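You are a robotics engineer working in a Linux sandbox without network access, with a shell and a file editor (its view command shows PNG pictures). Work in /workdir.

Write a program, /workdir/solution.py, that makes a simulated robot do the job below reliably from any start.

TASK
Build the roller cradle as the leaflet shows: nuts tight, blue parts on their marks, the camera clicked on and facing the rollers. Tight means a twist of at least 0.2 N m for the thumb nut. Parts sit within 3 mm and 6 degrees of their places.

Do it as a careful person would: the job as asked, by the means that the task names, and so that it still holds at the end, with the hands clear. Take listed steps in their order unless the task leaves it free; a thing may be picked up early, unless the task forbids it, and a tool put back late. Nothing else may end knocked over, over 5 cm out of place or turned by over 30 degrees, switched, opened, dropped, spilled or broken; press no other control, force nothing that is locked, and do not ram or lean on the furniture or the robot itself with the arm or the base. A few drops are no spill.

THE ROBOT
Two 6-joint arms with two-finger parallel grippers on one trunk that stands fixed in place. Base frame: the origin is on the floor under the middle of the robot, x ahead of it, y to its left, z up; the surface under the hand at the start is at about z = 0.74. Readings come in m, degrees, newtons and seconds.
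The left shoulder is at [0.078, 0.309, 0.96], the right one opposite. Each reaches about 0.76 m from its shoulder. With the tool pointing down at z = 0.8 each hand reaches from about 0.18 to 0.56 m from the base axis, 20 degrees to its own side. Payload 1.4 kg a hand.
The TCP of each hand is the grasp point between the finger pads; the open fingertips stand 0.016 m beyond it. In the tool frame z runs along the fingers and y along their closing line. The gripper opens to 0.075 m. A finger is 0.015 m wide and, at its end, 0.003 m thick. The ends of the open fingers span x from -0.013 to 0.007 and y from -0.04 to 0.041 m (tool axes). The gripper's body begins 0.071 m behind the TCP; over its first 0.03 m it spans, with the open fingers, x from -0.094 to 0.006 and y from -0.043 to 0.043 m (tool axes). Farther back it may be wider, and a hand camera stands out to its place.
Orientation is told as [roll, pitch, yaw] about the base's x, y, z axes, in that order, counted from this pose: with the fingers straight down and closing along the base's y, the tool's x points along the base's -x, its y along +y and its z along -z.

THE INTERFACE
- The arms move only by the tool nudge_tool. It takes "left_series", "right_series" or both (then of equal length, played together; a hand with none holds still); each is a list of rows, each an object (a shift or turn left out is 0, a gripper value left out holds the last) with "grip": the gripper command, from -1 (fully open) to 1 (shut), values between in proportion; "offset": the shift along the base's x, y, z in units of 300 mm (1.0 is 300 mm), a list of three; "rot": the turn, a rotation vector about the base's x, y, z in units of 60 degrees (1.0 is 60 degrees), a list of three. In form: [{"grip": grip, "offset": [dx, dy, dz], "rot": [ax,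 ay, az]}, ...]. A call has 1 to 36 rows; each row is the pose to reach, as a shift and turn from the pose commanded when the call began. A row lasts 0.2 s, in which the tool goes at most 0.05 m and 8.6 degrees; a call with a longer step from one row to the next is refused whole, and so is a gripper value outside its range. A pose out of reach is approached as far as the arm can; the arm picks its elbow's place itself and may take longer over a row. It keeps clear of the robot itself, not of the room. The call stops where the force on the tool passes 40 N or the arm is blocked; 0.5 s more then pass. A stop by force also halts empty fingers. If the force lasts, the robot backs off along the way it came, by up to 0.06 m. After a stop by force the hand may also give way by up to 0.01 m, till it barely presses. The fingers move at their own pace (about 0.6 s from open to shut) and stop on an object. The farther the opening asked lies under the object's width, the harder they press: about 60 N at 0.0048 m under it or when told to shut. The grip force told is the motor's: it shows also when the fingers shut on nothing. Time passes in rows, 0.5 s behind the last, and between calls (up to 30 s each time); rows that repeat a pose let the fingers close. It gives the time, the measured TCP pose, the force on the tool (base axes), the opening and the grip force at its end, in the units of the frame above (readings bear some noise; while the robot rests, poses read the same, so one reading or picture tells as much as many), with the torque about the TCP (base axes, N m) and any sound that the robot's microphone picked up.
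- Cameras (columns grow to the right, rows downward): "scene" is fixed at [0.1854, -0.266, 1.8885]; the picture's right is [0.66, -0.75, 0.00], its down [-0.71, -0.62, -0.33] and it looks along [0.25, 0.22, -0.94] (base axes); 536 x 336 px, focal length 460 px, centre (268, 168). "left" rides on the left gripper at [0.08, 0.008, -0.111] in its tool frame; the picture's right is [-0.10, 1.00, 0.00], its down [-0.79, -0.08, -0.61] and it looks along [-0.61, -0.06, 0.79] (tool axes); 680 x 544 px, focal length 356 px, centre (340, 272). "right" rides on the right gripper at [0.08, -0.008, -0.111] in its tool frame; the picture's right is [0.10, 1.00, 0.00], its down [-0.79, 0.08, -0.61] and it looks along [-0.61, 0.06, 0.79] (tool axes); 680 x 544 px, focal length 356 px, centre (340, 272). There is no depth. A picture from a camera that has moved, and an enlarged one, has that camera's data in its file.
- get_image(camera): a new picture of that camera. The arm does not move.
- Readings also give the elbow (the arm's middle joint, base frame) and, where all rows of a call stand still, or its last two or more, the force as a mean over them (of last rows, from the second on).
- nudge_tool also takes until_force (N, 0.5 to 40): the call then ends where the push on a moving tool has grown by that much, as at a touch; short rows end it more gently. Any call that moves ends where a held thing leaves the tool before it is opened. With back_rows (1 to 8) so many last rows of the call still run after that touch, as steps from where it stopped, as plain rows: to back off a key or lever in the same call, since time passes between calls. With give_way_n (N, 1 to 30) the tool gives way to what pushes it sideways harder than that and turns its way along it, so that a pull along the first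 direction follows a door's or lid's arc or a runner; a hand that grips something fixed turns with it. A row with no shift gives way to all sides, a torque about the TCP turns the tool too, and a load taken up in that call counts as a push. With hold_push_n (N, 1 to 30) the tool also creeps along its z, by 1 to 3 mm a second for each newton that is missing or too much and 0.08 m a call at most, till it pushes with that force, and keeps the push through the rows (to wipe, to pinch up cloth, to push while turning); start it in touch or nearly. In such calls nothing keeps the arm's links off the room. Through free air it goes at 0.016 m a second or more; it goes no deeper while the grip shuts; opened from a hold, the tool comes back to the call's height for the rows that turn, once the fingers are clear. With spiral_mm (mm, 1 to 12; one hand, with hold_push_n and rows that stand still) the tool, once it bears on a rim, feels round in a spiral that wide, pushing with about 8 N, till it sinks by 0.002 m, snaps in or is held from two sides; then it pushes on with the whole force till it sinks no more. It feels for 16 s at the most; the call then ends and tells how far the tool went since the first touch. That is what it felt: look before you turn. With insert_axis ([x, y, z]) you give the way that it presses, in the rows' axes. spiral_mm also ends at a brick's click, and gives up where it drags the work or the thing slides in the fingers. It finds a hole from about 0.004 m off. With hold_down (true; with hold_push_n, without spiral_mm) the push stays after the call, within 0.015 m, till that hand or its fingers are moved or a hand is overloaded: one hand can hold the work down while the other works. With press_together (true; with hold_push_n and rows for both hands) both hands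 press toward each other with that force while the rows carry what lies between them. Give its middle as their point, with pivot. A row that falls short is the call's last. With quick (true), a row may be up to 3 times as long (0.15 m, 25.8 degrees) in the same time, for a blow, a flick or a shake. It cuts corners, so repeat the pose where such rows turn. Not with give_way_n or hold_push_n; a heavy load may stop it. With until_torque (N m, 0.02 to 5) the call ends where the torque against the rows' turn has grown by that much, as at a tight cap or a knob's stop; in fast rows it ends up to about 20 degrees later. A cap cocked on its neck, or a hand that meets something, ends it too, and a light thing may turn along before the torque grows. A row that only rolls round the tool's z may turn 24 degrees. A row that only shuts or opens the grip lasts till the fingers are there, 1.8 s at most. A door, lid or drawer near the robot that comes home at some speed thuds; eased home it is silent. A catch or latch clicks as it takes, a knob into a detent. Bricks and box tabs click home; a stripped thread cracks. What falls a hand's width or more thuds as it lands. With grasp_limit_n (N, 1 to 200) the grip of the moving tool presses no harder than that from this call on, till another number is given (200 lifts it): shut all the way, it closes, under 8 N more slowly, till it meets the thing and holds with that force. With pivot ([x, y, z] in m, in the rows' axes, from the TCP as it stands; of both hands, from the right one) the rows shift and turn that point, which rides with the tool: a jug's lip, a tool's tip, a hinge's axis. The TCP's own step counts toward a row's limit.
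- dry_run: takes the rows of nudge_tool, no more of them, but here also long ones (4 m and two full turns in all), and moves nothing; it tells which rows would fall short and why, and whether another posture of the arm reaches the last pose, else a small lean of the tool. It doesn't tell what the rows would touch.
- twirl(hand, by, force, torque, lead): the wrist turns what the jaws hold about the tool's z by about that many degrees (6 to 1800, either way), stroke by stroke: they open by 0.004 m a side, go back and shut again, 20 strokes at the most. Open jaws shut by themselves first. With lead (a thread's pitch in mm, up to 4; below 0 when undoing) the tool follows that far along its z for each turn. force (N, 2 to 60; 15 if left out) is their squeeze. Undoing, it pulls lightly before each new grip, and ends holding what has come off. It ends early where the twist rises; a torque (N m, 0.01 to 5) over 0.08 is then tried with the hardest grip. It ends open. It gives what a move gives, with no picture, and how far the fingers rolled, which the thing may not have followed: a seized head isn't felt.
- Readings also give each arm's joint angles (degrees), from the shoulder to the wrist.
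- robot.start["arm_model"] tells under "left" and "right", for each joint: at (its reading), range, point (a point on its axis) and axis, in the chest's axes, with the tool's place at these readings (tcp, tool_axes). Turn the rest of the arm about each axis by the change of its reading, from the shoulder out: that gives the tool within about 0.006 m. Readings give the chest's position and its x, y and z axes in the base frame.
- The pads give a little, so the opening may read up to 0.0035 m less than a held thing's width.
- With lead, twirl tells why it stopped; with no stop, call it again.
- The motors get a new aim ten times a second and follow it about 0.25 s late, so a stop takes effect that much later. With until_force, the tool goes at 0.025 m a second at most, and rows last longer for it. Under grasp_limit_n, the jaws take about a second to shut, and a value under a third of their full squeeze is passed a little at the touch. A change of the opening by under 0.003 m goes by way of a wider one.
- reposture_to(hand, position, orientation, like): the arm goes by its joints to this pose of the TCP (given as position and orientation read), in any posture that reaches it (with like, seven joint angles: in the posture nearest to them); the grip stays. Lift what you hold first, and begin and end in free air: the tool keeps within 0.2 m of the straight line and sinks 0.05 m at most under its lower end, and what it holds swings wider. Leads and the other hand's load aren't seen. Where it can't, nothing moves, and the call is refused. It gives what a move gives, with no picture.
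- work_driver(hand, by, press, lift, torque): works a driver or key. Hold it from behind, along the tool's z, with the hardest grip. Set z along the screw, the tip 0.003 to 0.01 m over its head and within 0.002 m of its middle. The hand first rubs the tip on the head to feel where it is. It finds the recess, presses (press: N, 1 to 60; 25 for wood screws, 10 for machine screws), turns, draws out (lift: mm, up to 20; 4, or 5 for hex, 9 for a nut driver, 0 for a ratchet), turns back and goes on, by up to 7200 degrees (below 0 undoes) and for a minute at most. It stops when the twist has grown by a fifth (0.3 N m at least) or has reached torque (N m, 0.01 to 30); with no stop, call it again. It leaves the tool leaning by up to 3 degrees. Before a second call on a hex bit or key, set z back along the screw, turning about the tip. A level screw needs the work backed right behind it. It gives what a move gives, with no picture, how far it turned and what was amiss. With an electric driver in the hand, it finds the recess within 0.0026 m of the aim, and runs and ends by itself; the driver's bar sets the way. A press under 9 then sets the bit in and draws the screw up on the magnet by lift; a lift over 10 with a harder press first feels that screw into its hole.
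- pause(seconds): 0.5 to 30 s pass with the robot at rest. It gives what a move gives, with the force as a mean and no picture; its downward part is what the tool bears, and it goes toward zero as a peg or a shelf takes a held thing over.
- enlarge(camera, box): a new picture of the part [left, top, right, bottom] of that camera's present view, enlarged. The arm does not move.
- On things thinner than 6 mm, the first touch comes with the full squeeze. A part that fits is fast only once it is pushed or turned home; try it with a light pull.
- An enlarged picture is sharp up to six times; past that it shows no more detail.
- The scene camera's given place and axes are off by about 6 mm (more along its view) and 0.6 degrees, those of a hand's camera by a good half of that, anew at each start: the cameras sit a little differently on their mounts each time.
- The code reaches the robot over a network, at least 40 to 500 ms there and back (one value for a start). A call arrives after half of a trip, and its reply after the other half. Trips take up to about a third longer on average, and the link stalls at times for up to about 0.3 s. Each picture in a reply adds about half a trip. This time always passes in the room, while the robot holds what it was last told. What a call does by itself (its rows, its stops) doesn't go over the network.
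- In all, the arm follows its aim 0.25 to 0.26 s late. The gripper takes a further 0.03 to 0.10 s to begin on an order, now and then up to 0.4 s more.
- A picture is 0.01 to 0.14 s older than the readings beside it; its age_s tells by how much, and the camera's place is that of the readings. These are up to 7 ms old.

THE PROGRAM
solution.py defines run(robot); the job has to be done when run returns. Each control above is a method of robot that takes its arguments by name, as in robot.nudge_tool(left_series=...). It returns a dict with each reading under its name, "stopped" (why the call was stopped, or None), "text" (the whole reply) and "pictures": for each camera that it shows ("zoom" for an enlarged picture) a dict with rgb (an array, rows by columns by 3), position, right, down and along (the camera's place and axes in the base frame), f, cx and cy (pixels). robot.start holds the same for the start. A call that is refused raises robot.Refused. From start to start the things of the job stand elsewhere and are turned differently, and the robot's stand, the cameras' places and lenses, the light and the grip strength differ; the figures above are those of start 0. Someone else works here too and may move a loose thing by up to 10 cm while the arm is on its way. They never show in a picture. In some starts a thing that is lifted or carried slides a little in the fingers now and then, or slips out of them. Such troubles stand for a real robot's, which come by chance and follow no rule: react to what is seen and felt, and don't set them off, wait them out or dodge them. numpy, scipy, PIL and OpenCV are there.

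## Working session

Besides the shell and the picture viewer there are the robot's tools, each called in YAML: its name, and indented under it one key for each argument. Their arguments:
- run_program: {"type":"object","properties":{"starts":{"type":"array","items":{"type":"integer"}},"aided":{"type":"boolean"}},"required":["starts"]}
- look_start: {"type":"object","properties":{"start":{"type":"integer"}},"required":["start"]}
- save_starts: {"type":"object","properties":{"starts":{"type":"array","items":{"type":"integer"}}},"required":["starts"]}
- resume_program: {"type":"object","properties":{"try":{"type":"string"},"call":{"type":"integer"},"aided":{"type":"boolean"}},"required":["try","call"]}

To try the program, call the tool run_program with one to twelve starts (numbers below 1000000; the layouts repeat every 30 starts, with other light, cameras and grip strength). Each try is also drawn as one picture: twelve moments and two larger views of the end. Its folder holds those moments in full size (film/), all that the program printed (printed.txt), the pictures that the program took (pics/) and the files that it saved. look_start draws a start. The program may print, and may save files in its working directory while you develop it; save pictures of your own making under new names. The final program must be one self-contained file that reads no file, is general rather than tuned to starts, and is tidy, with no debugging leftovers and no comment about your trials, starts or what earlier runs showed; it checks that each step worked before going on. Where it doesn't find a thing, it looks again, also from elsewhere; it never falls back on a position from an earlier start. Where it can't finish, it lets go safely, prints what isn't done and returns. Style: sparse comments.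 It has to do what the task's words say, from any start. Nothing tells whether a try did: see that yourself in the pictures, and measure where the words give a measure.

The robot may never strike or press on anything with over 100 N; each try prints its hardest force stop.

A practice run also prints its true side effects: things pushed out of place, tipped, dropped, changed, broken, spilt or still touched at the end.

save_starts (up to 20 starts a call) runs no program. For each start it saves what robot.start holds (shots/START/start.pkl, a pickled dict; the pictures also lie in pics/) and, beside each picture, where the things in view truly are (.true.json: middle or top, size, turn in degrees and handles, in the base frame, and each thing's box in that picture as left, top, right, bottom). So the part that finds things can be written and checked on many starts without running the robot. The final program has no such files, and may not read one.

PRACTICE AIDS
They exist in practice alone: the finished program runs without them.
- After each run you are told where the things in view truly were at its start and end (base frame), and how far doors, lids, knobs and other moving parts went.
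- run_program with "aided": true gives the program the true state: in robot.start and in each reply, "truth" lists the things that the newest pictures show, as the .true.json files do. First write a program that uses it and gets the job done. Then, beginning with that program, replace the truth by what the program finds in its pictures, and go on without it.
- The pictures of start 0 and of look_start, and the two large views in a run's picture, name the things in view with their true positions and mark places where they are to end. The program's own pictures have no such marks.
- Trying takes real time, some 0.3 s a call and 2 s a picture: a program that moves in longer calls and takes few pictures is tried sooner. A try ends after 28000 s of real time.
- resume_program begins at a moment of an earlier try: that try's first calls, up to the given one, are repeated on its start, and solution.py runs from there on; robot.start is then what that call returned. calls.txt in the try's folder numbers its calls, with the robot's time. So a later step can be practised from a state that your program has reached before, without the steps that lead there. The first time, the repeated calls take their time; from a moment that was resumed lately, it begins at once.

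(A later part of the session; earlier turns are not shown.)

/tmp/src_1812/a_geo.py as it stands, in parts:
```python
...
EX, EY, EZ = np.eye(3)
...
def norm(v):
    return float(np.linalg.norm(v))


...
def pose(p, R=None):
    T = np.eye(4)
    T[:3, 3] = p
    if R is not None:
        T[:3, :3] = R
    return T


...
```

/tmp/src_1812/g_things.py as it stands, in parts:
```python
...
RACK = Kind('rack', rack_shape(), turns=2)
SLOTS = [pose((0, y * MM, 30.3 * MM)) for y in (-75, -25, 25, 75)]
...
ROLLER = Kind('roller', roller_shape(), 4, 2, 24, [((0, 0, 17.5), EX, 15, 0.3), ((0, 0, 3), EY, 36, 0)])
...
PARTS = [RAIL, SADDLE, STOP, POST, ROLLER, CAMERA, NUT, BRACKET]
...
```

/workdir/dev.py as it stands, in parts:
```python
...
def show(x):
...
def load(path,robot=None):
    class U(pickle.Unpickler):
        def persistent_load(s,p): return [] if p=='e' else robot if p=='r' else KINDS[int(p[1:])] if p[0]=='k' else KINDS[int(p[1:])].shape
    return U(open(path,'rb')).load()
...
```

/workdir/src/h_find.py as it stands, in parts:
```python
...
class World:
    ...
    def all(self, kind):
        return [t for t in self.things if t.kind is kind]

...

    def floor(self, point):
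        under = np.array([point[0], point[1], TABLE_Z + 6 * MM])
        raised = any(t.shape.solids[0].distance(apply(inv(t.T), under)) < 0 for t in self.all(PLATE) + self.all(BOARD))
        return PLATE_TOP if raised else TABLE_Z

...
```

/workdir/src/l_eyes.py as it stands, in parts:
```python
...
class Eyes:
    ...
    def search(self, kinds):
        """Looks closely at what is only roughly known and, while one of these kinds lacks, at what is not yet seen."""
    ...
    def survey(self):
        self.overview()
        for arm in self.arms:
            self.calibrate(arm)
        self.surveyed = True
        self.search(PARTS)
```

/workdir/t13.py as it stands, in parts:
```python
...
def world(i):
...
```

run_program:
  starts: [264,265,266,267,268,269,270,271,272,274,276,287]

```text
start 264: the program ran to its end; ended at 2210 s after 1298 calls; force stops 0; side effects: none; picture: runs/048_start264/film.png
truly, at the start (base frame, m): cradle bracket middle [0.62, -0.123, 0.76], turned 124.0 degrees; cradle bracket middle [0.623, -0.029, 0.76], turned -56.0 degrees; cradle bracket middle [0.69, -0.379, 0.76], turned -58.0 degrees; cradle bracket middle [0.409, -0.634, 0.76], turned 85.0 degrees; cradle rail middle [0.368, -0.119, 0.75], turned -87.0 degrees; roller saddle middle [0.327, 0.301, 0.767], turned -67.0 degrees; roller middle [0.347, -0.448, 0.77], turned -64.0 degrees; roller middle [0.392, -0.426, 0.77], turned -64.0 degrees; roller saddle middle [0.302, 0.132, 0.767], turned -169.0 degrees; roller middle [0.437, -0.404, 0.77], turned -64.0 degrees; roller middle [0.482, -0.381, 0.77], turned -64.0 degrees; end stop middle [0.574, 0.094, 0.79], turned 45.0 degrees; camera post middle [0.295, -0.11, 0.788], turned 169.0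 degrees; thumb nut middle [0.407, -0.031, 0.752], turned 104.0 degrees; thumb nut middle [0.515, 0.346, 0.766], turned -32.0 degrees; thumb nut middle [0.683, 0.193, 0.766], turned -111.0 degrees
truly, at the end (base frame, m): cradle bracket middle [0.469, -0.245, 0.772], turned 89.0 degrees; cradle bracket middle [0.531, -0.055, 0.772], turned -90.0 degrees; cradle bracket middle [0.469, -0.055, 0.772], turned 90.0 degrees; cradle bracket middle [0.531, -0.245, 0.772], turned -90.0 degrees; cradle rail middle [0.5, -0.149, 0.762], turned -90.0 degrees; roller saddle middle [0.5, -0.192, 0.78], turned 90.0 degrees; roller middle [0.524, -0.109, 0.802], turned -91.0 degrees; roller middle [0.477, -0.108, 0.802], turned -91.0 degrees; roller saddle middle [0.5, -0.108, 0.78], turned 89.0 degrees; roller middle [0.522, -0.193, 0.802], turned -90.0 degrees; roller middle [0.477, -0.192, 0.802], turned -90.0 degrees; end stop middle [0.501, -0.012, 0.803], turned -90.0 degrees; camera post middle [0.5, -0.289, 0.801], turned 90.0 degrees; thumb nut middle [0.464, -0.258, 0.783], turned 174.0 degrees; thumb nut middle [0.464, -0.042, 0.783], turned 41.0 degrees; thumb nut middle [0.536, -0.042, 0.783], turned -122.0 degrees
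Trying again: stopped in row 18 (right hand): the held thing left the tool; the commanded pose is now the measured one.
Trying again: the bracket is not where it was.
Trying again: stopped in row 8 (right hand): the held thing left the tool; the commanded pose is now the measured one.
Trying again: the bracket is not in its place.
Trying again: stopped in row 13 (left hand): the held thing left the tool; the commanded pose is now the measured one.
Trying again: stopped in row 9 (right hand): the held thing left the tool; the commanded pose is now the measured one.
The cradle is built.

start 265: the program ran to its end; ended at 1853 s after 1140 calls; force stops 0; side effects: none; picture: runs/048_start265/film.png
truly, at the start (base frame, m): cradle bracket middle [0.305, 0.038, 0.76], turned -119.0 degrees; cradle bracket middle [0.434, 0.46, 0.76], turned -18.0 degrees; cradle bracket middle [0.676, -0.323, 0.76], turned 112.0 degrees; cradle bracket middle [0.621, -0.169, 0.76], turned 87.0 degrees; cradle rail middle [0.386, -0.045, 0.75], turned 84.0 degrees; roller saddle middle [0.448, 0.218, 0.767], turned -136.0 degrees; roller middle [0.528, -0.409, 0.77], turned -110.0 degrees; roller middle [0.576, -0.426, 0.77], turned -110.0 degrees; roller saddle middle [0.404, 0.33, 0.767], turned 91.0 degrees; roller middle [0.623, -0.443, 0.77], turned -110.0 degrees; roller middle [0.67, -0.46, 0.77], turned -110.0 degrees; end stop middle [0.285, 0.286, 0.79], turned -8.0 degrees; camera post middle [0.467, -0.32, 0.788], turned 176.0 degrees; thumb nut middle [0.662, 0.233, 0.766], turned -148.0 degrees; thumb nut middle [0.535, 0.22, 0.766], turned 71.0 degrees; thumb nut middle [0.472, -0.068, 0.778], turned -102.0 degrees
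truly, at the end (base frame, m): cradle bracket middle [0.531, -0.145, 0.772], turned -90.0 degrees; cradle bracket middle [0.53, 0.045, 0.772], turned -90.0 degrees; cradle bracket middle [0.469, -0.145, 0.772], turned 90.0 degrees; cradle bracket middle [0.469, 0.045, 0.772], turned 90.0 degrees; cradle rail middle [0.5, -0.05, 0.762], turned 90.0 degrees; roller saddle middle [0.5, -0.009, 0.78], turned -89.0 degrees; roller middle [0.477, -0.092, 0.802], turned -89.0 degrees; roller middle [0.523, -0.092, 0.802], turned -89.0 degrees; roller saddle middle [0.5, -0.092, 0.78], turned -90.0 degrees; roller middle [0.477, -0.009, 0.802], turned -90.0 degrees; roller middle [0.523, -0.009, 0.802], turned -89.0 degrees; end stop middle [0.5, 0.088, 0.803], turned -90.0 degrees; camera post middle [0.501, -0.189, 0.801], turned -90.0 degrees; thumb nut middle [0.464, -0.158, 0.783], turned -171.0 degrees; thumb nut middle [0.464, 0.058, 0.783], turned 68.0 degrees; thumb nut middle [0.536, -0.158, 0.783], turned -52.0 degrees
Trying again: the bracket is not where it was.
The cradle is built.

start 266: the program ran to its end; ended at 1690 s after 1088 calls; force stops 0; side effects: none; picture: runs/048_start266/film.png
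truly, at the start (base frame, m): cradle bracket middle [0.546, -0.033, 0.76], turned -108.0 degrees; cradle bracket middle [0.291, -0.212, 0.76], turned 89.0 degrees; cradle bracket middle [0.55, -0.187, 0.76], turned -30.0 degrees; cradle bracket middle [0.262, -0.412, 0.76], turned -24.0 degrees; cradle rail middle [0.338, -0.233, 0.75], turned -89.0 degrees; roller saddle middle [0.396, 0.162, 0.767], turned 11.0 degrees; roller middle [0.517, -0.485, 0.77], turned -104.0 degrees; roller middle [0.565, -0.498, 0.77], turned -104.0 degrees; roller saddle middle [0.257, 0.263, 0.767], turned 80.0 degrees; roller middle [0.614, -0.51, 0.77], turned -104.0 degrees; roller middle [0.662, -0.523, 0.77], turned -104.0 degrees; end stop middle [0.342, 0.073, 0.79], turned -162.0 degrees; camera post middle [0.419, -0.545, 0.788], turned -69.0 degrees; thumb nut middle [0.286, 0.164, 0.766], turned 36.0 degrees; thumb nut middle [0.529, 0.077, 0.766], turned -14.0 degrees; thumb nut middle [0.341, 0.191, 0.766], turned 145.0 degrees
truly, at the end (base frame, m): cradle bracket middle [0.481, -0.245, 0.772], turned -90.0 degrees; cradle bracket middle [0.419, -0.055, 0.772], turned 90.0 degrees; cradle bracket middle [0.42, -0.245, 0.772], turned 90.0 degrees; cradle bracket middle [0.48, -0.055, 0.772], turned -90.0 degrees; cradle rail middle [0.45, -0.151, 0.762], turned 90.0 degrees; roller saddle middle [0.45, -0.108, 0.78], turned 90.0 degrees; roller middle [0.427, -0.108, 0.802], turned -90.0 degrees; roller middle [0.473, -0.108, 0.802], turned -90.0 degrees; roller saddle middle [0.45, -0.192, 0.78], turned -90.0 degrees; roller middle [0.473, -0.192, 0.802], turned -90.0 degrees; roller middle [0.426, -0.192, 0.802], turned -90.0 degrees; end stop middle [0.45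, -0.013, 0.803], turned -91.0 degrees; camera post middle [0.45, -0.289, 0.801], turned 90.0 degrees; thumb nut middle [0.486, -0.258, 0.783], turned -173.0 degrees; thumb nut middle [0.414, -0.042, 0.783], turned -92.0 degrees; thumb nut middle [0.414, -0.258, 0.783], turned 88.0 degrees
The cradle is built.

start 267: the program ran to its end; ended at 2239 s after 1414 calls; force stops 0; side effects: none; picture: runs/048_start267/film.png
truly, at the start (base frame, m): cradle bracket middle [0.673, 0.219, 0.76], turned -59.0 degrees; cradle bracket middle [0.435, 0.211, 0.76], turned -88.0 degrees; cradle bracket middle [0.691, -0.315, 0.76], turned -6.0 degrees; cradle bracket middle [0.794, -0.347, 0.76], turned -17.0 degrees; cradle rail middle [0.426, -0.138, 0.75], turned 94.0 degrees; roller saddle middle [0.575, 0.232, 0.767], turned 37.0 degrees; roller middle [0.475, -0.366, 0.77], turned -107.0 degrees; roller middle [0.523, -0.38, 0.77], turned -107.0 degrees; roller saddle middle [0.559, 0.407, 0.767], turned -35.0 degrees; roller middle [0.571, -0.395, 0.77], turned -107.0 degrees; roller middle [0.618, -0.409, 0.77], turned -107.0 degrees; end stop middle [0.427, 0.376, 0.79], turned 83.0 degrees; camera post middle [0.362, -0.165, 0.788], turned -108.0 degrees; thumb nut middle [0.572, 0.084, 0.778], turned -162.0 degrees; thumb nut middle [0.665, 0.335, 0.778], turned -35.0 degrees; thumb nut middle [0.515, 0.48, 0.766], turned 78.0 degrees
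truly, at the end (base frame, m): cradle bracket middle [0.581, 0.095, 0.772], turned -90.0 degrees; cradle bracket middle [0.58, -0.095, 0.772], turned -90.0 degrees; cradle bracket middle [0.52, -0.095, 0.772], turned 90.0 degrees; cradle bracket middle [0.519, 0.095, 0.772], turned 91.0 degrees; cradle rail middle [0.55, -0.001, 0.762], turned 90.0 degrees; roller saddle middle [0.55, -0.043, 0.78], turned 91.0 degrees; roller middle [0.527, 0.041, 0.802], turned -90.0 degrees; roller middle [0.527, -0.043, 0.802], turned -89.0 degrees; roller saddle middle [0.55, 0.041, 0.78], turned -90.0 degrees; roller middle [0.573, -0.042, 0.802], turned -89.0 degrees; roller middle [0.573, 0.041, 0.802], turned -90.0 degrees; end stop middle [0.55, 0.138, 0.803], turned -90.0 degrees; camera post middle [0.55, -0.138, 0.801], turned -90.0 degrees; thumb nut middle [0.586, -0.108, 0.783], turned 96.0 degrees; thumb nut middle [0.514, -0.108, 0.783], turned -39.0 degrees; thumb nut middle [0.514, 0.108, 0.783], turned 15.0 degrees
Trying again: the bracket is not where it was.
The cradle is built.

start 268: the program ran to its end; ended at 1982 s after 1113 calls; force stops 0; side effects: none; picture: runs/048_start268/film.png
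truly, at the start (base frame, m): cradle bracket middle [0.556, -0.091, 0.76], turned -103.0 degrees; cradle bracket middle [0.739, 0.142, 0.76], turned 61.0 degrees; cradle bracket middle [0.581, -0.3, 0.76], turned 100.0 degrees; cradle bracket middle [0.494, -0.356, 0.76], turned 151.0 degrees; cradle rail middle [0.322, -0.098, 0.75], turned 88.0 degrees; roller saddle middle [0.318, 0.099, 0.767], turned 66.0 degrees; roller middle [0.392, -0.49, 0.77], turned -100.0 degrees; roller middle [0.441, -0.499, 0.77], turned -100.0 degrees; roller saddle middle [0.358, 0.388, 0.767], turned -65.0 degrees; roller middle [0.49, -0.508, 0.77], turned -100.0 degrees; roller middle [0.539, -0.517, 0.77], turned -100.0 degrees; end stop middle [0.39, 0.27, 0.79], turned 104.0 degrees; camera post middle [0.259, 0.009, 0.788], turned 56.0 degrees; thumb nut middle [0.32, 0.16, 0.766], turned -167.0 degrees; thumb nut middle [0.313, 0.206, 0.766], turned -70.0 degrees; thumb nut middle [0.539, 0.08, 0.766], turned 74.0 degrees
truly, at the end (base frame, m): cradle bracket middle [0.481, -0.195, 0.772], turned -90.0 degrees; cradle bracket middle [0.419, -0.195, 0.772], turned 90.0 degrees; cradle bracket middle [0.419, -0.005, 0.772], turned 90.0 degrees; cradle bracket middle [0.481, -0.005, 0.772], turned -90.0 degrees; cradle rail middle [0.45, -0.101, 0.762], turned 90.0 degrees; roller saddle middle [0.45, -0.142, 0.78], turned 90.0 degrees; roller middle [0.473, -0.058, 0.802], turned -91.0 degrees; roller middle [0.427, -0.059, 0.802], turned -91.0 degrees; roller saddle middle [0.45, -0.058, 0.78], turned -91.0 degrees; roller middle [0.473, -0.142, 0.802], turned -90.0 degrees; roller middle [0.427, -0.142, 0.802], turned -90.0 degrees; end stop middle [0.451, 0.038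, 0.803], turned -90.0 degrees; camera post middle [0.45, -0.237, 0.801], turned -91.0 degrees; thumb nut middle [0.486, -0.208, 0.783], turned -19.0 degrees; thumb nut middle [0.414, -0.208, 0.783], turned -128.0 degrees; thumb nut middle [0.486, 0.008, 0.783], turned 21.0 degrees
Trying again: no grasp reaches the bracket.
Trying again: the camera needs another grasp.
The cradle is built.

start 269: the program ran to its end; ended at 2184 s after 1107 calls; force stops 0; side effects: none; picture: runs/048_start269/film.png
truly, at the start (base frame, m): cradle bracket middle [0.335, 0.19, 0.76], turned 94.0 degrees; cradle bracket middle [0.501, 0.474, 0.76], turned 117.0 degrees; cradle bracket middle [0.294, -0.367, 0.76], turned -80.0 degrees; cradle bracket middle [0.415, -0.441, 0.76], turned 94.0 degrees; cradle rail middle [0.387, -0.121, 0.75], turned -83.0 degrees; roller saddle middle [0.306, 0.276, 0.767], turned 151.0 degrees; roller middle [0.52, -0.409, 0.77], turned -109.0 degrees; roller middle [0.567, -0.426, 0.77], turned -109.0 degrees; roller saddle middle [0.587, 0.075, 0.767], turned -46.0 degrees; roller middle [0.614, -0.442, 0.77], turned -109.0 degrees; roller middle [0.662, -0.459, 0.77], turned -109.0 degrees; end stop middle [0.386, 0.291, 0.79], turned 115.0 degrees; camera post middle [0.616, -0.177, 0.788], turned 20.0 degrees; thumb nut middle [0.677, 0.342, 0.766], turned -135.0 degrees; thumb nut middle [0.414, 0.126, 0.752], turned -16.0 degrees; thumb nut middle [0.419, 0.442, 0.766], turned -44.0 degrees
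truly, at the end (base frame, m): cradle bracket middle [0.469, 0.045, 0.772], turned 90.0 degrees; cradle bracket middle [0.531, 0.045, 0.772], turned -90.0 degrees; cradle bracket middle [0.469, -0.145, 0.772], turned 90.0 degrees; cradle bracket middle [0.531, -0.145, 0.772], turned -90.0 degrees; cradle rail middle [0.5, -0.051, 0.762], turned -90.0 degrees; roller saddle middle [0.5, -0.009, 0.78], turned 89.0 degrees; roller middle [0.476, -0.093, 0.802], turned -90.0 degrees; roller middle [0.523, -0.092, 0.802], turned -90.0 degrees; roller saddle middle [0.5, -0.093, 0.78], turned -90.0 degrees; roller middle [0.477, -0.009, 0.802], turned -91.0 degrees; roller middle [0.523, -0.009, 0.802], turned -91.0 degrees; end stop middle [0.5, 0.088, 0.803], turned -90.0 degrees; camera post middle [0.5, -0.189, 0.801], turned 90.0 degrees; thumb nut middle [0.464, -0.158, 0.783], turned 88.0 degrees; thumb nut middle [0.536, -0.158, 0.783], turned 39.0 degrees; thumb nut middle [0.464, 0.058, 0.783], turned 43.0 degrees
The cradle is built.

start 270: the program ran to its end; ended at 1611 s after 761 calls; force stops 0; side effects: none; picture: runs/048_start270/film.png
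truly, at the start (base frame, m): cradle bracket middle [0.374, 0.243, 0.76], turned 165.0 degrees; cradle bracket middle [0.455, 0.122, 0.76], turned -167.0 degrees; cradle bracket middle [0.66, -0.14, 0.76], turned 124.0 degrees; cradle bracket middle [0.723, -0.384, 0.76], turned -15.0 degrees; cradle rail middle [0.376, -0.254, 0.75], turned -105.0 degrees; roller saddle middle [0.526, 0.314, 0.767], turned 177.0 degrees; roller middle [0.465, -0.401, 0.77], turned -94.0 degrees; roller middle [0.515, -0.404, 0.77], turned -94.0 degrees; roller saddle middle [0.359, 0.127, 0.767], turned -143.0 degrees; roller middle [0.565, -0.408, 0.77], turned -94.0 degrees; roller middle [0.615, -0.411, 0.77], turned -94.0 degrees; end stop middle [0.36, 0.009, 0.79], turned -26.0 degrees; camera post middle [0.545, -0.313, 0.788], turned 77.0 degrees; thumb nut middle [0.579, 0.386, 0.766], turned -156.0 degrees; thumb nut middle [0.564, 0.053, 0.778], turned 176.0 degrees; thumb nut middle [0.674, 0.088, 0.766], turned 94.0 degrees
truly, at the end (base frame, m): cradle bracket middle [0.581, -0.005, 0.772], turned -90.0 degrees; cradle bracket middle [0.581, -0.195, 0.772], turned -90.0 degrees; cradle bracket middle [0.52, -0.195, 0.772], turned 90.0 degrees; cradle bracket middle [0.52, -0.006, 0.772], turned 88.0 degrees; cradle rail middle [0.376, -0.254, 0.75], turned -105.0 degrees; roller saddle middle [0.526, 0.314, 0.767], turned 177.0 degrees; roller middle [0.465, -0.401, 0.77], turned -94.0 degrees; roller middle [0.515, -0.404, 0.77], turned -94.0 degrees; roller saddle middle [0.359, 0.127, 0.767], turned -143.0 degrees; roller middle [0.565, -0.408, 0.77], turned -94.0 degrees; roller middle [0.615, -0.411, 0.77], turned -94.0 degrees; end stop middle [0.36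, 0.009, 0.79], turned -26.0 degrees; camera post middle [0.545, -0.313, 0.788], turned 77.0 degrees; thumb nut middle [0.514, 0.008, 0.783], turned 146.0 degrees; thumb nut middle [0.586, 0.008, 0.783], turned -177.0 degrees; thumb nut middle [0.691, 0.162, 0.766], turned -115.0 degrees
Trying again: the thumb nut has slipped.
Trying again: stopped in row 1 (left hand): the held thing left the tool; the commanded pose is now the measured one.
Trying again: no grasp reaches the thumb nut.
Trying again: no grasp reaches the thumb nut.
Trying again: no grasp reaches the thumb nut.
Trying again: no grasp reaches the thumb nut.
Trying again: no grasp reaches the thumb nut.
Trying again: no grasp reaches the thumb nut.
Trying again: no grasp reaches the thumb nut.
Trying again: no grasp reaches the thumb nut.
Trying again: no grasp reaches the thumb nut.
Trying again: no grasp reaches the thumb nut.
Trying again: no grasp reaches the thumb nut.
Trying again: no grasp reaches the thumb nut.
Not in place: thumb nut, rail, saddle, saddle, roller, roller, roller, roller, end stop, camera post, camera.

start 271: the program ran to its end; ended at 2853 s after 1390 calls; force stops 0; side effects: none; picture: runs/048_start271/film.png
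truly, at the start (base frame, m): cradle bracket middle [0.435, 0.041, 0.76], turned -104.0 degrees; cradle bracket middle [0.583, 0.169, 0.76], turned -148.0 degrees; cradle bracket middle [0.561, -0.356, 0.76], turned -148.0 degrees; cradle bracket middle [0.633, -0.321, 0.76], turned -102.0 degrees; cradle rail middle [0.338, -0.166, 0.75], turned -98.0 degrees; roller saddle middle [0.69, 0.052, 0.767], turned 57.0 degrees; roller middle [0.433, -0.459, 0.77], turned -126.0 degrees; roller middle [0.473, -0.488, 0.77], turned -126.0 degrees; roller saddle middle [0.443, 0.125, 0.767], turned 159.0 degrees; roller middle [0.514, -0.518, 0.77], turned -126.0 degrees; roller middle [0.554, -0.548, 0.77], turned -126.0 degrees; end stop middle [0.479, 0.203, 0.79], turned -173.0 degrees; camera post middle [0.372, -0.383, 0.788], turned 20.0 degrees; thumb nut middle [0.693, 0.356, 0.766], turned -1.0 degrees; thumb nut middle [0.4, 0.318, 0.766], turned 58.0 degrees; thumb nut middle [0.543, -0.134, 0.778], turned -161.0 degrees
truly, at the end (base frame, m): cradle bracket middle [0.52, -0.195, 0.772], turned 91.0 degrees; cradle bracket middle [0.519, -0.005, 0.772], turned 90.0 degrees; cradle bracket middle [0.581, -0.196, 0.772], turned -90.0 degrees; cradle bracket middle [0.581, -0.005, 0.772], turned -91.0 degrees; cradle rail middle [0.55, -0.101, 0.762], turned -90.0 degrees; roller saddle middle [0.55, -0.058, 0.78], turned 90.0 degrees; roller middle [0.527, -0.058, 0.802], turned -90.0 degrees; roller middle [0.527, -0.143, 0.802], turned -90.0 degrees; roller saddle middle [0.55, -0.143, 0.78], turned 90.0 degrees; roller middle [0.573, -0.057, 0.802], turned -90.0 degrees; roller middle [0.573, -0.143, 0.802], turned -90.0 degrees; end stop middle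 [0.55, 0.038, 0.803], turned -90.0 degrees; camera post middle [0.55, -0.238, 0.801], turned 90.0 degrees; thumb nut middle [0.586, 0.008, 0.783], turned 2.0 degrees; thumb nut middle [0.514, 0.008, 0.783], turned 48.0 degrees; thumb nut middle [0.586, -0.208, 0.783], turned -162.0 degrees
Trying again: stopped in row 25 (right hand): the held thing left the tool; the commanded pose is now the measured one.
Trying again: the camera is not gripped.
Trying again: the camera is not where it was.
Trying again: no grasp reaches the camera.
Trying again: no grasp reaches the camera.
Trying again: no grasp reaches the camera.
Trying again: no grasp reaches the camera.
Trying again: no grasp reaches the camera.
Trying again: no grasp reaches the camera.
Trying again: no grasp reaches the camera.
Trying again: no grasp reaches the camera.
Trying again: no grasp reaches the camera.
Trying again: no grasp reaches the camera.
Not in place: camera.

start 272: the program ran to its end; ended at 2197 s after 1175 calls; force stops 0; side effects: none; picture: runs/048_start272/film.png
truly, at the start (base frame, m): cradle bracket middle [0.336, 0.209, 0.76], turned -147.0 degrees; cradle bracket middle [0.442, 0.274, 0.76], turned 176.0 degrees; cradle bracket middle [0.479, -0.505, 0.76], turned -57.0 degrees; cradle bracket middle [0.627, 0.008, 0.76], turned -23.0 degrees; cradle rail middle [0.398, -0.097, 0.75], turned -85.0 degrees; roller saddle middle [0.353, 0.288, 0.767], turned 78.0 degrees; roller middle [0.402, -0.318, 0.77], turned -95.0 degrees; roller middle [0.452, -0.323, 0.77], turned -95.0 degrees; roller saddle middle [0.585, 0.099, 0.767], turned 92.0 degrees; roller middle [0.502, -0.327, 0.77], turned -95.0 degrees; roller middle [0.552, -0.332, 0.77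], turned -95.0 degrees; end stop middle [0.49, 0.406, 0.79], turned -88.0 degrees; camera post middle [0.625, -0.301, 0.788], turned -130.0 degrees; thumb nut middle [0.476, 0.16, 0.766], turned 1.0 degrees; thumb nut middle [0.365, 0.39, 0.766], turned 34.0 degrees; thumb nut middle [0.674, 0.343, 0.766], turned 88.0 degrees
truly, at the end (base frame, m): cradle bracket middle [0.531, -0.145, 0.772], turned -90.0 degrees; cradle bracket middle [0.469, 0.045, 0.772], turned 90.0 degrees; cradle bracket middle [0.469, -0.145, 0.772], turned 91.0 degrees; cradle bracket middle [0.53, 0.045, 0.772], turned -90.0 degrees; cradle rail middle [0.5, -0.05, 0.762], turned -90.0 degrees; roller saddle middle [0.5, -0.092, 0.78], turned 90.0 degrees; roller middle [0.522, -0.008, 0.802], turned -90.0 degrees; roller middle [0.523, -0.092, 0.802], turned -90.0 degrees; roller saddle middle [0.499, -0.008, 0.78], turned 90.0 degrees; roller middle [0.478, -0.092, 0.802], turned -91.0 degrees; roller middle [0.476, -0.009, 0.802], turned -89.0 degrees; end stop middle [0.499, 0.088, 0.803], turned -90.0 degrees; camera post middle [0.5, -0.188, 0.801], turned -90.0 degrees; thumb nut middle [0.536, 0.058, 0.783], turned 101.0 degrees; thumb nut middle [0.536, -0.158, 0.783], turned -34.0 degrees; thumb nut middle [0.464, -0.158, 0.783], turned 100.0 degrees
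Trying again: stopped in row 13 (left hand): the held thing left the tool; the commanded pose is now the measured one.
Trying again: out of reach.
The cradle is built.

start 274: the program ran to its end; ended at 1714 s after 994 calls; force stops 0; side effects: none; picture: runs/048_start274/film.png
truly, at the start (base frame, m): cradle bracket middle [0.269, 0.396, 0.76], turned 140.0 degrees; cradle bracket middle [0.337, 0.131, 0.76], turned -113.0 degrees; cradle bracket middle [0.474, -0.335, 0.76], turned -96.0 degrees; cradle bracket middle [0.384, -0.269, 0.76], turned 77.0 degrees; cradle rail middle [0.27, -0.101, 0.75], turned 89.0 degrees; roller saddle middle [0.343, 0.362, 0.767], turned 0.0 degrees; roller middle [0.41, -0.496, 0.77], turned -71.0 degrees; roller middle [0.458, -0.48, 0.77], turned -71.0 degrees; roller saddle middle [0.442, 0.4, 0.767], turned 159.0 degrees; roller middle [0.505, -0.464, 0.77], turned -71.0 degrees; roller middle [0.553, -0.448, 0.77], turned -71.0 degrees; end stop middle [0.331, 0.213, 0.79], turned 162.0 degrees; camera post middle [0.351, -0.367, 0.788], turned -144.0 degrees; thumb nut middle [0.585, 0.326, 0.766], turned -96.0 degrees; thumb nut middle [0.519, 0.18, 0.766], turned -52.0 degrees; thumb nut middle [0.33, 0.022, 0.766], turned 165.0 degrees
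truly, at the end (base frame, m): cradle bracket middle [0.419, 0.045, 0.772], turned 89.0 degrees; cradle bracket middle [0.481, 0.045, 0.772], turned -90.0 degrees; cradle bracket middle [0.481, -0.145, 0.772], turned -90.0 degrees; cradle bracket middle [0.419, -0.145, 0.772], turned 90.0 degrees; cradle rail middle [0.45, -0.05, 0.762], turned 90.0 degrees; roller saddle middle [0.45, -0.008, 0.78], turned -89.0 degrees; roller middle [0.472, -0.008, 0.802], turned -89.0 degrees; roller middle [0.427, -0.009, 0.802], turned -89.0 degrees; roller saddle middle [0.45, -0.093, 0.78], turned 90.0 degrees; roller middle [0.472, -0.093, 0.802], turned -90.0 degrees; roller middle [0.427, -0.093, 0.802], turned -90.0 degrees; end stop middle [0.45, 0.088, 0.803], turned -90.0 degrees; camera post middle [0.45, -0.188, 0.801], turned -90.0 degrees; thumb nut middle [0.414, 0.058, 0.783], turned -87.0 degrees; thumb nut middle [0.414, -0.158, 0.783], turned 159.0 degrees; thumb nut middle [0.486, -0.158, 0.783], turned 141.0 degrees
The cradle is built.

start 276: the program ran to its end; ended at 1944 s after 1079 calls; force stops 0; side effects: none; picture: runs/048_start276/film.png
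truly, at the start (base frame, m): cradle bracket middle [0.668, 0.35, 0.76], turned 9.0 degrees; cradle bracket middle [0.334, 0.169, 0.76], turned -32.0 degrees; cradle bracket middle [0.406, -0.289, 0.76], turned 22.0 degrees; cradle bracket middle [0.278, -0.259, 0.76], turned -178.0 degrees; cradle rail middle [0.267, -0.049, 0.75], turned 87.0 degrees; roller saddle middle [0.304, 0.405, 0.767], turned -40.0 degrees; roller middle [0.41, -0.469, 0.77], turned -72.0 degrees; roller middle [0.458, -0.454, 0.77], turned -72.0 degrees; roller saddle middle [0.495, 0.402, 0.767], turned 125.0 degrees; roller middle [0.506, -0.439, 0.77], turned -72.0 degrees; roller middle [0.553, -0.424, 0.77], turned -72.0 degrees; end stop middle [0.331, 0.297, 0.79], turned -2.0 degrees; camera post middle [0.266, -0.514, 0.788], turned -51.0 degrees; thumb nut middle [0.512, 0.167, 0.766], turned 127.0 degrees; thumb nut middle [0.39, 0.324, 0.766], turned -34.0 degrees; thumb nut middle [0.282, 0.258, 0.766], turned 114.0 degrees
truly, at the end (base frame, m): cradle bracket middle [0.42, -0.145, 0.772], turned 90.0 degrees; cradle bracket middle [0.48, 0.045, 0.772], turned -90.0 degrees; cradle bracket middle [0.419, 0.045, 0.772], turned 90.0 degrees; cradle bracket middle [0.481, -0.145, 0.772], turned -90.0 degrees; cradle rail middle [0.45, -0.05, 0.762], turned 90.0 degrees; roller saddle middle [0.45, -0.091, 0.78], turned -90.0 degrees; roller middle [0.472, -0.009, 0.802], turned -90.0 degrees; roller middle [0.426, -0.008, 0.802], turned -90.0 degrees; roller saddle middle [0.45, -0.008, 0.78], turned 90.0 degrees; roller middle [0.474, -0.091, 0.802], turned -90.0 degrees; roller middle [0.427, -0.091, 0.802], turned -90.0 degrees; end stop middle [0.449, 0.088,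 0.803], turned -90.0 degrees; camera post middle [0.45, -0.188, 0.801], turned -90.0 degrees; thumb nut middle [0.414, 0.058, 0.783], turned 60.0 degrees; thumb nut middle [0.414, -0.158, 0.783], turned -174.0 degrees; thumb nut middle [0.486, -0.158, 0.783], turned 17.0 degrees
Trying again: the bracket is not where it was.
The cradle is built.

start 287: the program ran to its end; ended at 2630 s after 1272 calls; force stops 0; side effects: none; picture: runs/048_start287/film.png
truly, at the start (base frame, m): cradle bracket middle [0.258, 0.073, 0.76], turned -170.0 degrees; cradle bracket middle [0.53, 0.449, 0.76], turned 109.0 degrees; cradle bracket middle [0.436, -0.285, 0.76], turned -36.0 degrees; cradle bracket middle [0.338, -0.275, 0.76], turned -125.0 degrees; cradle rail middle [0.334, -0.041, 0.75], turned -83.0 degrees; roller saddle middle [0.392, 0.296, 0.767], turned 43.0 degrees; roller middle [0.494, -0.452, 0.77], turned -80.0 degrees; roller middle [0.543, -0.443, 0.77], turned -80.0 degrees; roller saddle middle [0.262, 0.274, 0.767], turned 61.0 degrees; roller middle [0.593, -0.434, 0.77], turned -80.0 degrees; roller middle [0.642, -0.425, 0.77], turned -80.0 degrees; end stop middle [0.318, 0.172, 0.79], turned -8.0 degrees; camera post middle [0.27, -0.264, 0.788], turned 7.0 degrees; thumb nut middle [0.382, 0.18, 0.766], turned 176.0 degrees; thumb nut middle [0.592, 0.266, 0.766], turned -55.0 degrees; thumb nut middle [0.476, 0.042, 0.778], turned -127.0 degrees
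truly, at the end (base frame, m): cradle bracket middle [0.481, 0.045, 0.772], turned -90.0 degrees; cradle bracket middle [0.419, 0.045, 0.772], turned 89.0 degrees; cradle bracket middle [0.419, -0.145, 0.772], turned 90.0 degrees; cradle bracket middle [0.481, -0.145, 0.772], turned -90.0 degrees; cradle rail middle [0.45, -0.051, 0.762], turned -90.0 degrees; roller saddle middle [0.449, -0.093, 0.78], turned 90.0 degrees; roller middle [0.472, -0.092, 0.802], turned -90.0 degrees; roller saddle middle [0.45, -0.008, 0.78], turned 90.0 degrees; roller middle [0.473, -0.007, 0.802], turned -90.0 degrees; roller middle [0.641, -0.416, 0.77], turned -67.0 degrees; end stop middle [0.318, 0.172, 0.79], turned -8.0 degrees; camera post middle [0.27, -0.264, 0.788], turned 7.0 degrees; thumb nut middle [0.414, 0.058, 0.783], turned 82.0 degrees; thumb nut middle [0.414, -0.158, 0.783], turned 51.0 degrees; thumb nut middle [0.486, 0.058, 0.783], turned 160.0 degrees; thumb nut middle [0.486, -0.158, 0.783], turned -150.0 degrees
Trying again: the roller is not gripped.
Trying again: the roller is not gripped.
Trying again: the roller is not gripped.
Trying again: the roller is not gripped.
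Trying again: the roller is not gripped.
Trying again: the roller is not gripped.
Trying again: the roller is not gripped.
Trying again: the roller is not gripped.
Trying again: the roller is not gripped.
Trying again: the roller is not gripped.
Trying again: the roller is not where it was.
Trying again: no loose roller is found.
Trying again: no loose roller is found.
Trying again: no loose roller is found.
Not in place: roller, end stop, camera post, camera.
```

```bash
cd /workdir; cp solution.py /tmp/solution_048.py; L(){ ls runs/048_start$1/pics | grep png | sort -n | grep "$2" | sed "s#^#runs/048_start$1/pics/#"; }; python3 m.py v/a.png 4 0.62 $(ls runs/048_start270/film/11*) $(L 270 left | tail -3) $(ls runs/048_start271/film/11*) $(L 271 "right\|left" | tail -3) $(L 287 zoom | awk '{a[NR]=$0} END{print a[NR-56]; print a[NR-38]; print a[NR-34]; print a[NR-30]}'); sed -n '/^def source_stance/,/^def target_stance/p;/^def plan_carry/,/^def plan_/p' src/k_plan.py; sed -n '/^class Stance/,/^class Carry/p' src/k_plan.py
```

```text
def source_stance(arms, thing, relief):
    kind = thing.kind
    stance = Stance(arms, kind, thing.T, relief)
    for way, penalty in zip(np.eye(2), (LAST_RESORT * kind.axle.any(), LAST_RESORT)):
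        if stance.costs.min() > 4 + penalty:
            for angle in (-36, -24, -12, 12, 24, 36):
                stance.join(Stance(arms, kind, thing.T, relief, twist=way * angle * DEG), penalty)
    return stance


def target_stance(arms, place, goal, relief, grasps=None):
def plan_carry(world, arms, thing, place=None, goal=None):
    """The next carry on the cheapest way to the place; with no place, one that takes the thing out of the way."""
    kind, relief = thing.kind, Relief(world.bodies(thing))
    source = source_stance(arms, thing, relief)
    upright = (thing.T @ kind.twins)[:, 2, 2].max()
    rests = kind.rests[:1] if upright > 0.9 else kind.rests
    if place is None:
        stops = stopovers(world, arms, kind, Relief(world.bodies()), rests)
        carries = [Carry(arms, source, stop) for stop in stops if norm(stop.T[:3, 3] - thing.centre) > 0.12]
        return min((c for c in carries if np.isfinite(c.cost)), key=lambda c: c.cost, default=None)
    target = target_stance(arms, place, goal, relief)
    best = Carry(arms, source, target)
    regrasp = REGRASP * (3 if kind is ROLLER else 1)
    worthwhile = best.cost > source.costs.min() + target.costs.min() + regrasp
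    stops = stopovers(world, arms, kind, relief, rests) if worthwhile else []
    if stops:
        taking, onward = np.array([s.costs for s in stops]), target.costs
        if upright < -0.5:
            stops = [Stance(arms, kind, short_of(s.T, thing), relief, 0.02) for s in stops]
        leaving = np.array([s.costs for s in stops])
        for _ in range(3):
            remaining = (taking + onward).min((1, 2)) + regrasp
            onward = np.minimum(onward, (leaving + remaining[:, None, None]).min(0))
        totals = (leaving + source.costs).min((1, 2)) + remaining
        if totals.min() < best.cost:
            best = Carry(arms, source, stops[totals.argmin()])
    return best if np.isfinite(best.cost) else None


def plan_strokes(arms, relief, seat):
class Stance:
    """A thing at one pose, and what each of its grasps costs there for each arm.

    twist: the fingers come at it askew by this yaw and roll, and turn it as they shut.
    sweep: through so many twins it is to be turned on.
    """

    def __init__(self, arms, kind, T, relief, lift=0.0, twist=(0, 0), sweep=0, grasps=None):
        self.kind, self.T = kind, T
        self.grasps, self.widths, costs = grasps or kind.grasps
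        self.poses = poses = (T @ kind.twins)[:, None] @ self.grasps
        skew = norm(twist)
        if skew:
            pads = poses[..., :3, :3] @ TIP
            poses[..., :3, :3] = rot(EZ * twist[0]) @ poses[..., :3, :3] @ rot(EX * twist[1])
            poses[..., :3, 3] += pads - poses[..., :3, :3] @ TIP
            costs = costs + skew / (5 * DEG) + LAST_RESORT * (self.widths > 26 * MM)
        twin, grasp = np.nonzero((np.abs(poses[..., 2, 1]) < 0.26) & (np.abs(lean_of(poses) - 8 * DEG) < 66 * DEG))
        poses = poses[twin, grasp]
        strains = [[strain(arm, pose(EZ * h) @ poses, 26 if lift else 20) for h in {0, lift}] for arm in arms]
        cost = (np.max(strains, axis=1) + [reluctance(arm, poses) for arm in arms]
                + ((lean_of(poses) - 15 * DEG) / (35 * DEG)) ** 2 + 8 * np.abs(poses[:, 2, 1]) + costs[grasp] / 2)
        tightness, opening = np.full(len(poses), np.inf), np.zeros(len(poses))
        own, centred = kind.relief(T)
        for width in np.unique(self.widths):
            i = np.flatnonzero((self.widths[grasp] == width) & np.isfinite(cost).any(0))
            shut, width = width, (width + 0.04 * math.sin(skew)) / math.cos(skew)
            for gap in np.arange(shut, width, 8 * MM):
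                i = i[relief.spares(poses[i], finger_points(gap), 0, 0)]
            i = i[own.spares(centred @ poses[i], HAND_POINTS, 5)]
            for spare, extra, penalty in ROOMINESS:
                gap = min(width + 2 * spare * MM, OPEN)
                i = i[relief.admits(poses[i], gap, extra)]
                i = i[relief.spares(poses[i], finger_points(width), 1, 1.5 + 0.4 * extra)]
                passing = i[own.spares(centred @ poses[i], finger_points(max(gap - extra * MM, width + 7 * MM)), 1)]
                tightness[passing], opening[passing] = penalty, gap
        self.table = np.full((len(arms),) + self.poses.shape[:2], np.inf)
        self.table[:, twin, grasp] = cost + tightness
        self.table = np.max([np.roll(self.table, k, 1) for k in range(sweep + 1)], axis=0)
        self.openings = np.zeros(self.poses.shape[:2])
        self.openings[twin, grasp] = opening
        self.costs = self.table.min(1)

    def join(self, other, penalty):
        self.table = np.hstack([self.table, other.table + penalty])
        self.poses, self.openings = np.vstack([self.poses, other.poses]), np.vstack([self.openings, other.openings])
        self.costs = self.table.min(1)

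    def chosen(self, a, g):
        """The thing's pose as this arm's grasp takes it, the tool's pose and the opening of the fingers."""
        k, twins = self.table[a, :, g].argmin(), self.kind.twins
        return self.T @ twins[k % len(twins)], self.poses[k, g], self.openings[k, g]


class Carry:
```

View /workdir/v/a.png

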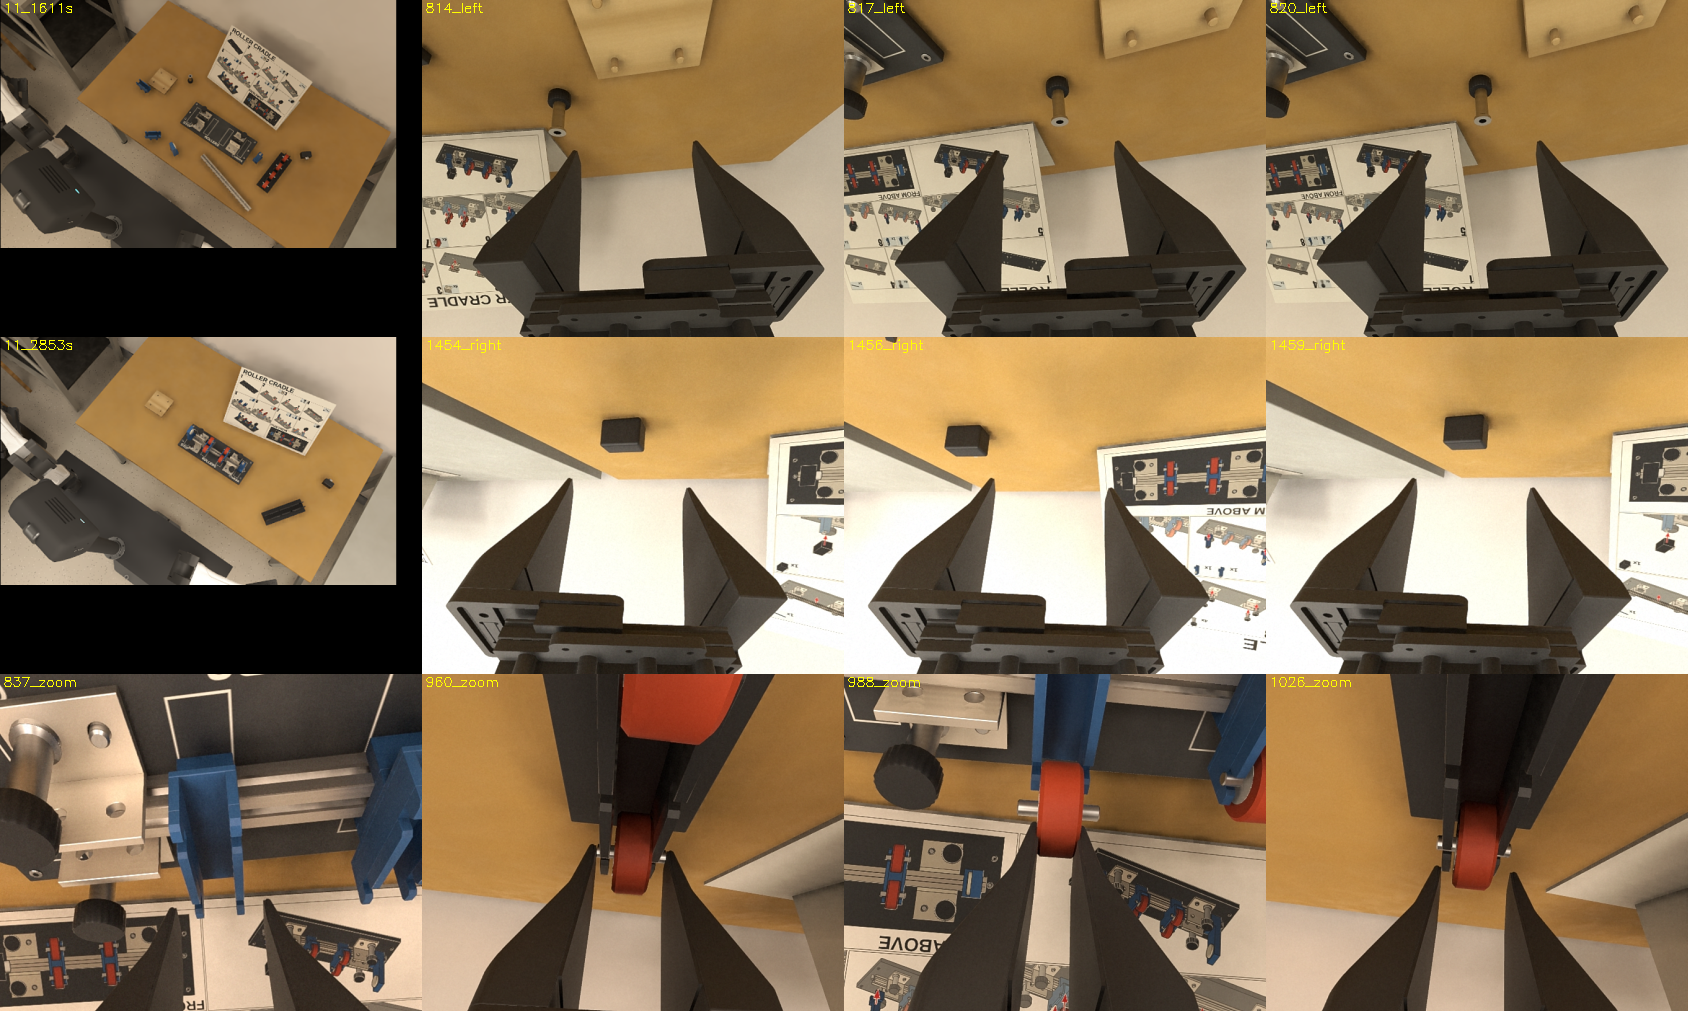

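```bash
cd /workdir; ./edit <<'E'
sub('src/h_find.py',
"    def floor(self, point):\n",
'''    def square_rack(self):
        """Its slots look alike, so the rack is moved by one where that puts all the rollers in it."""
        for rack, shift in itertools.product(self.all(RACK), (-0.05, 0.05)):
            T = rack.T @ pose(EY * shift)
            slots = {t: T @ s for s in SLOTS for t in self.all(ROLLER) if norm((t.T - T @ s)[:2, 3]) < 0.024}
            if len(slots) == ROLLER.count:
                rack.T = T
                for roller, slot in slots.items():
                    roller.T = slot

    def floor(self, point):
''')
sub('src/l_eyes.py',
'''        self.surveyed = True
        self.search(PARTS)
''','''        self.surveyed = True
        self.search(PARTS)
        self.world.square_rack()
''')
E
cat > t74.py <<'E'
from t40 import *
for off in (0,0.049,-0.049):
    job,_=dev.load('/workdir/runs/047_start257/ck0055.pkl'); w=job.world; r=w.all(RACK)[0]; r.T=r.T@pose(EY*off)
    w.square_rack(); print(off,[dev.show(t) for t in [r]+w.all(ROLLER)])
E
(cd /tmp/w; timeout 40 python3 /workdir/t74.py); python3 lint.py | tail -1; ./build.sh; for r in 048 046; do for d in runs/${r}_start*; do echo -n "${d##*start} $(date -r $d/pics/$(ls -tr $d/pics | head -1) +%H:%M)-$(date -r $d/pics/$(ls -t $d/pics | head -1) +%H:%M); "; done; echo; done
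```

```text
0 ['<rack [560 -441 757]>', '<roller [586 -436 770]>', '<roller [537 -445 771]>', '<roller [487 -454 771]>', '<roller [638 -427 770]>']
0.049 ['<rack [561 -441 757]>', '<roller [585 -436 769]>', '<roller [536 -445 769]>', '<roller [487 -454 769]>', '<roller [635 -427 770]>']
-0.049 ['<rack [559 -441 757]>', '<roller [584 -437 769]>', '<roller [534 -446 769]>', '<roller [485 -455 769]>', '<roller [633 -427 770]>']
longest [119, 119, 119, 120, 120, 120, 120, 120, 120, 120, 120, 120] over120 0
264 00:00-00:00; 265 00:00-00:00; 266 00:00-00:00; 267 00:00-00:00; 268 00:00-00:00; 269 00:00-00:00; 270 00:00-00:00; 271 00:00-00:00; 272 00:00-00:00; 274 00:00-00:00; 276 00:00-00:00; 287 00:00-00:00; 
254 00:00-00:00; 255 00:00-00:00; 256 00:00-00:00; 257 00:00-00:00; 258 00:00-00:00; 259 00:00-00:00; 260 00:00-00:00; 261 00:00-00:00; 262 00:00-00:00; 263 00:00-00:00; 273 00:00-00:00; 305 00:00-00:00; 
```

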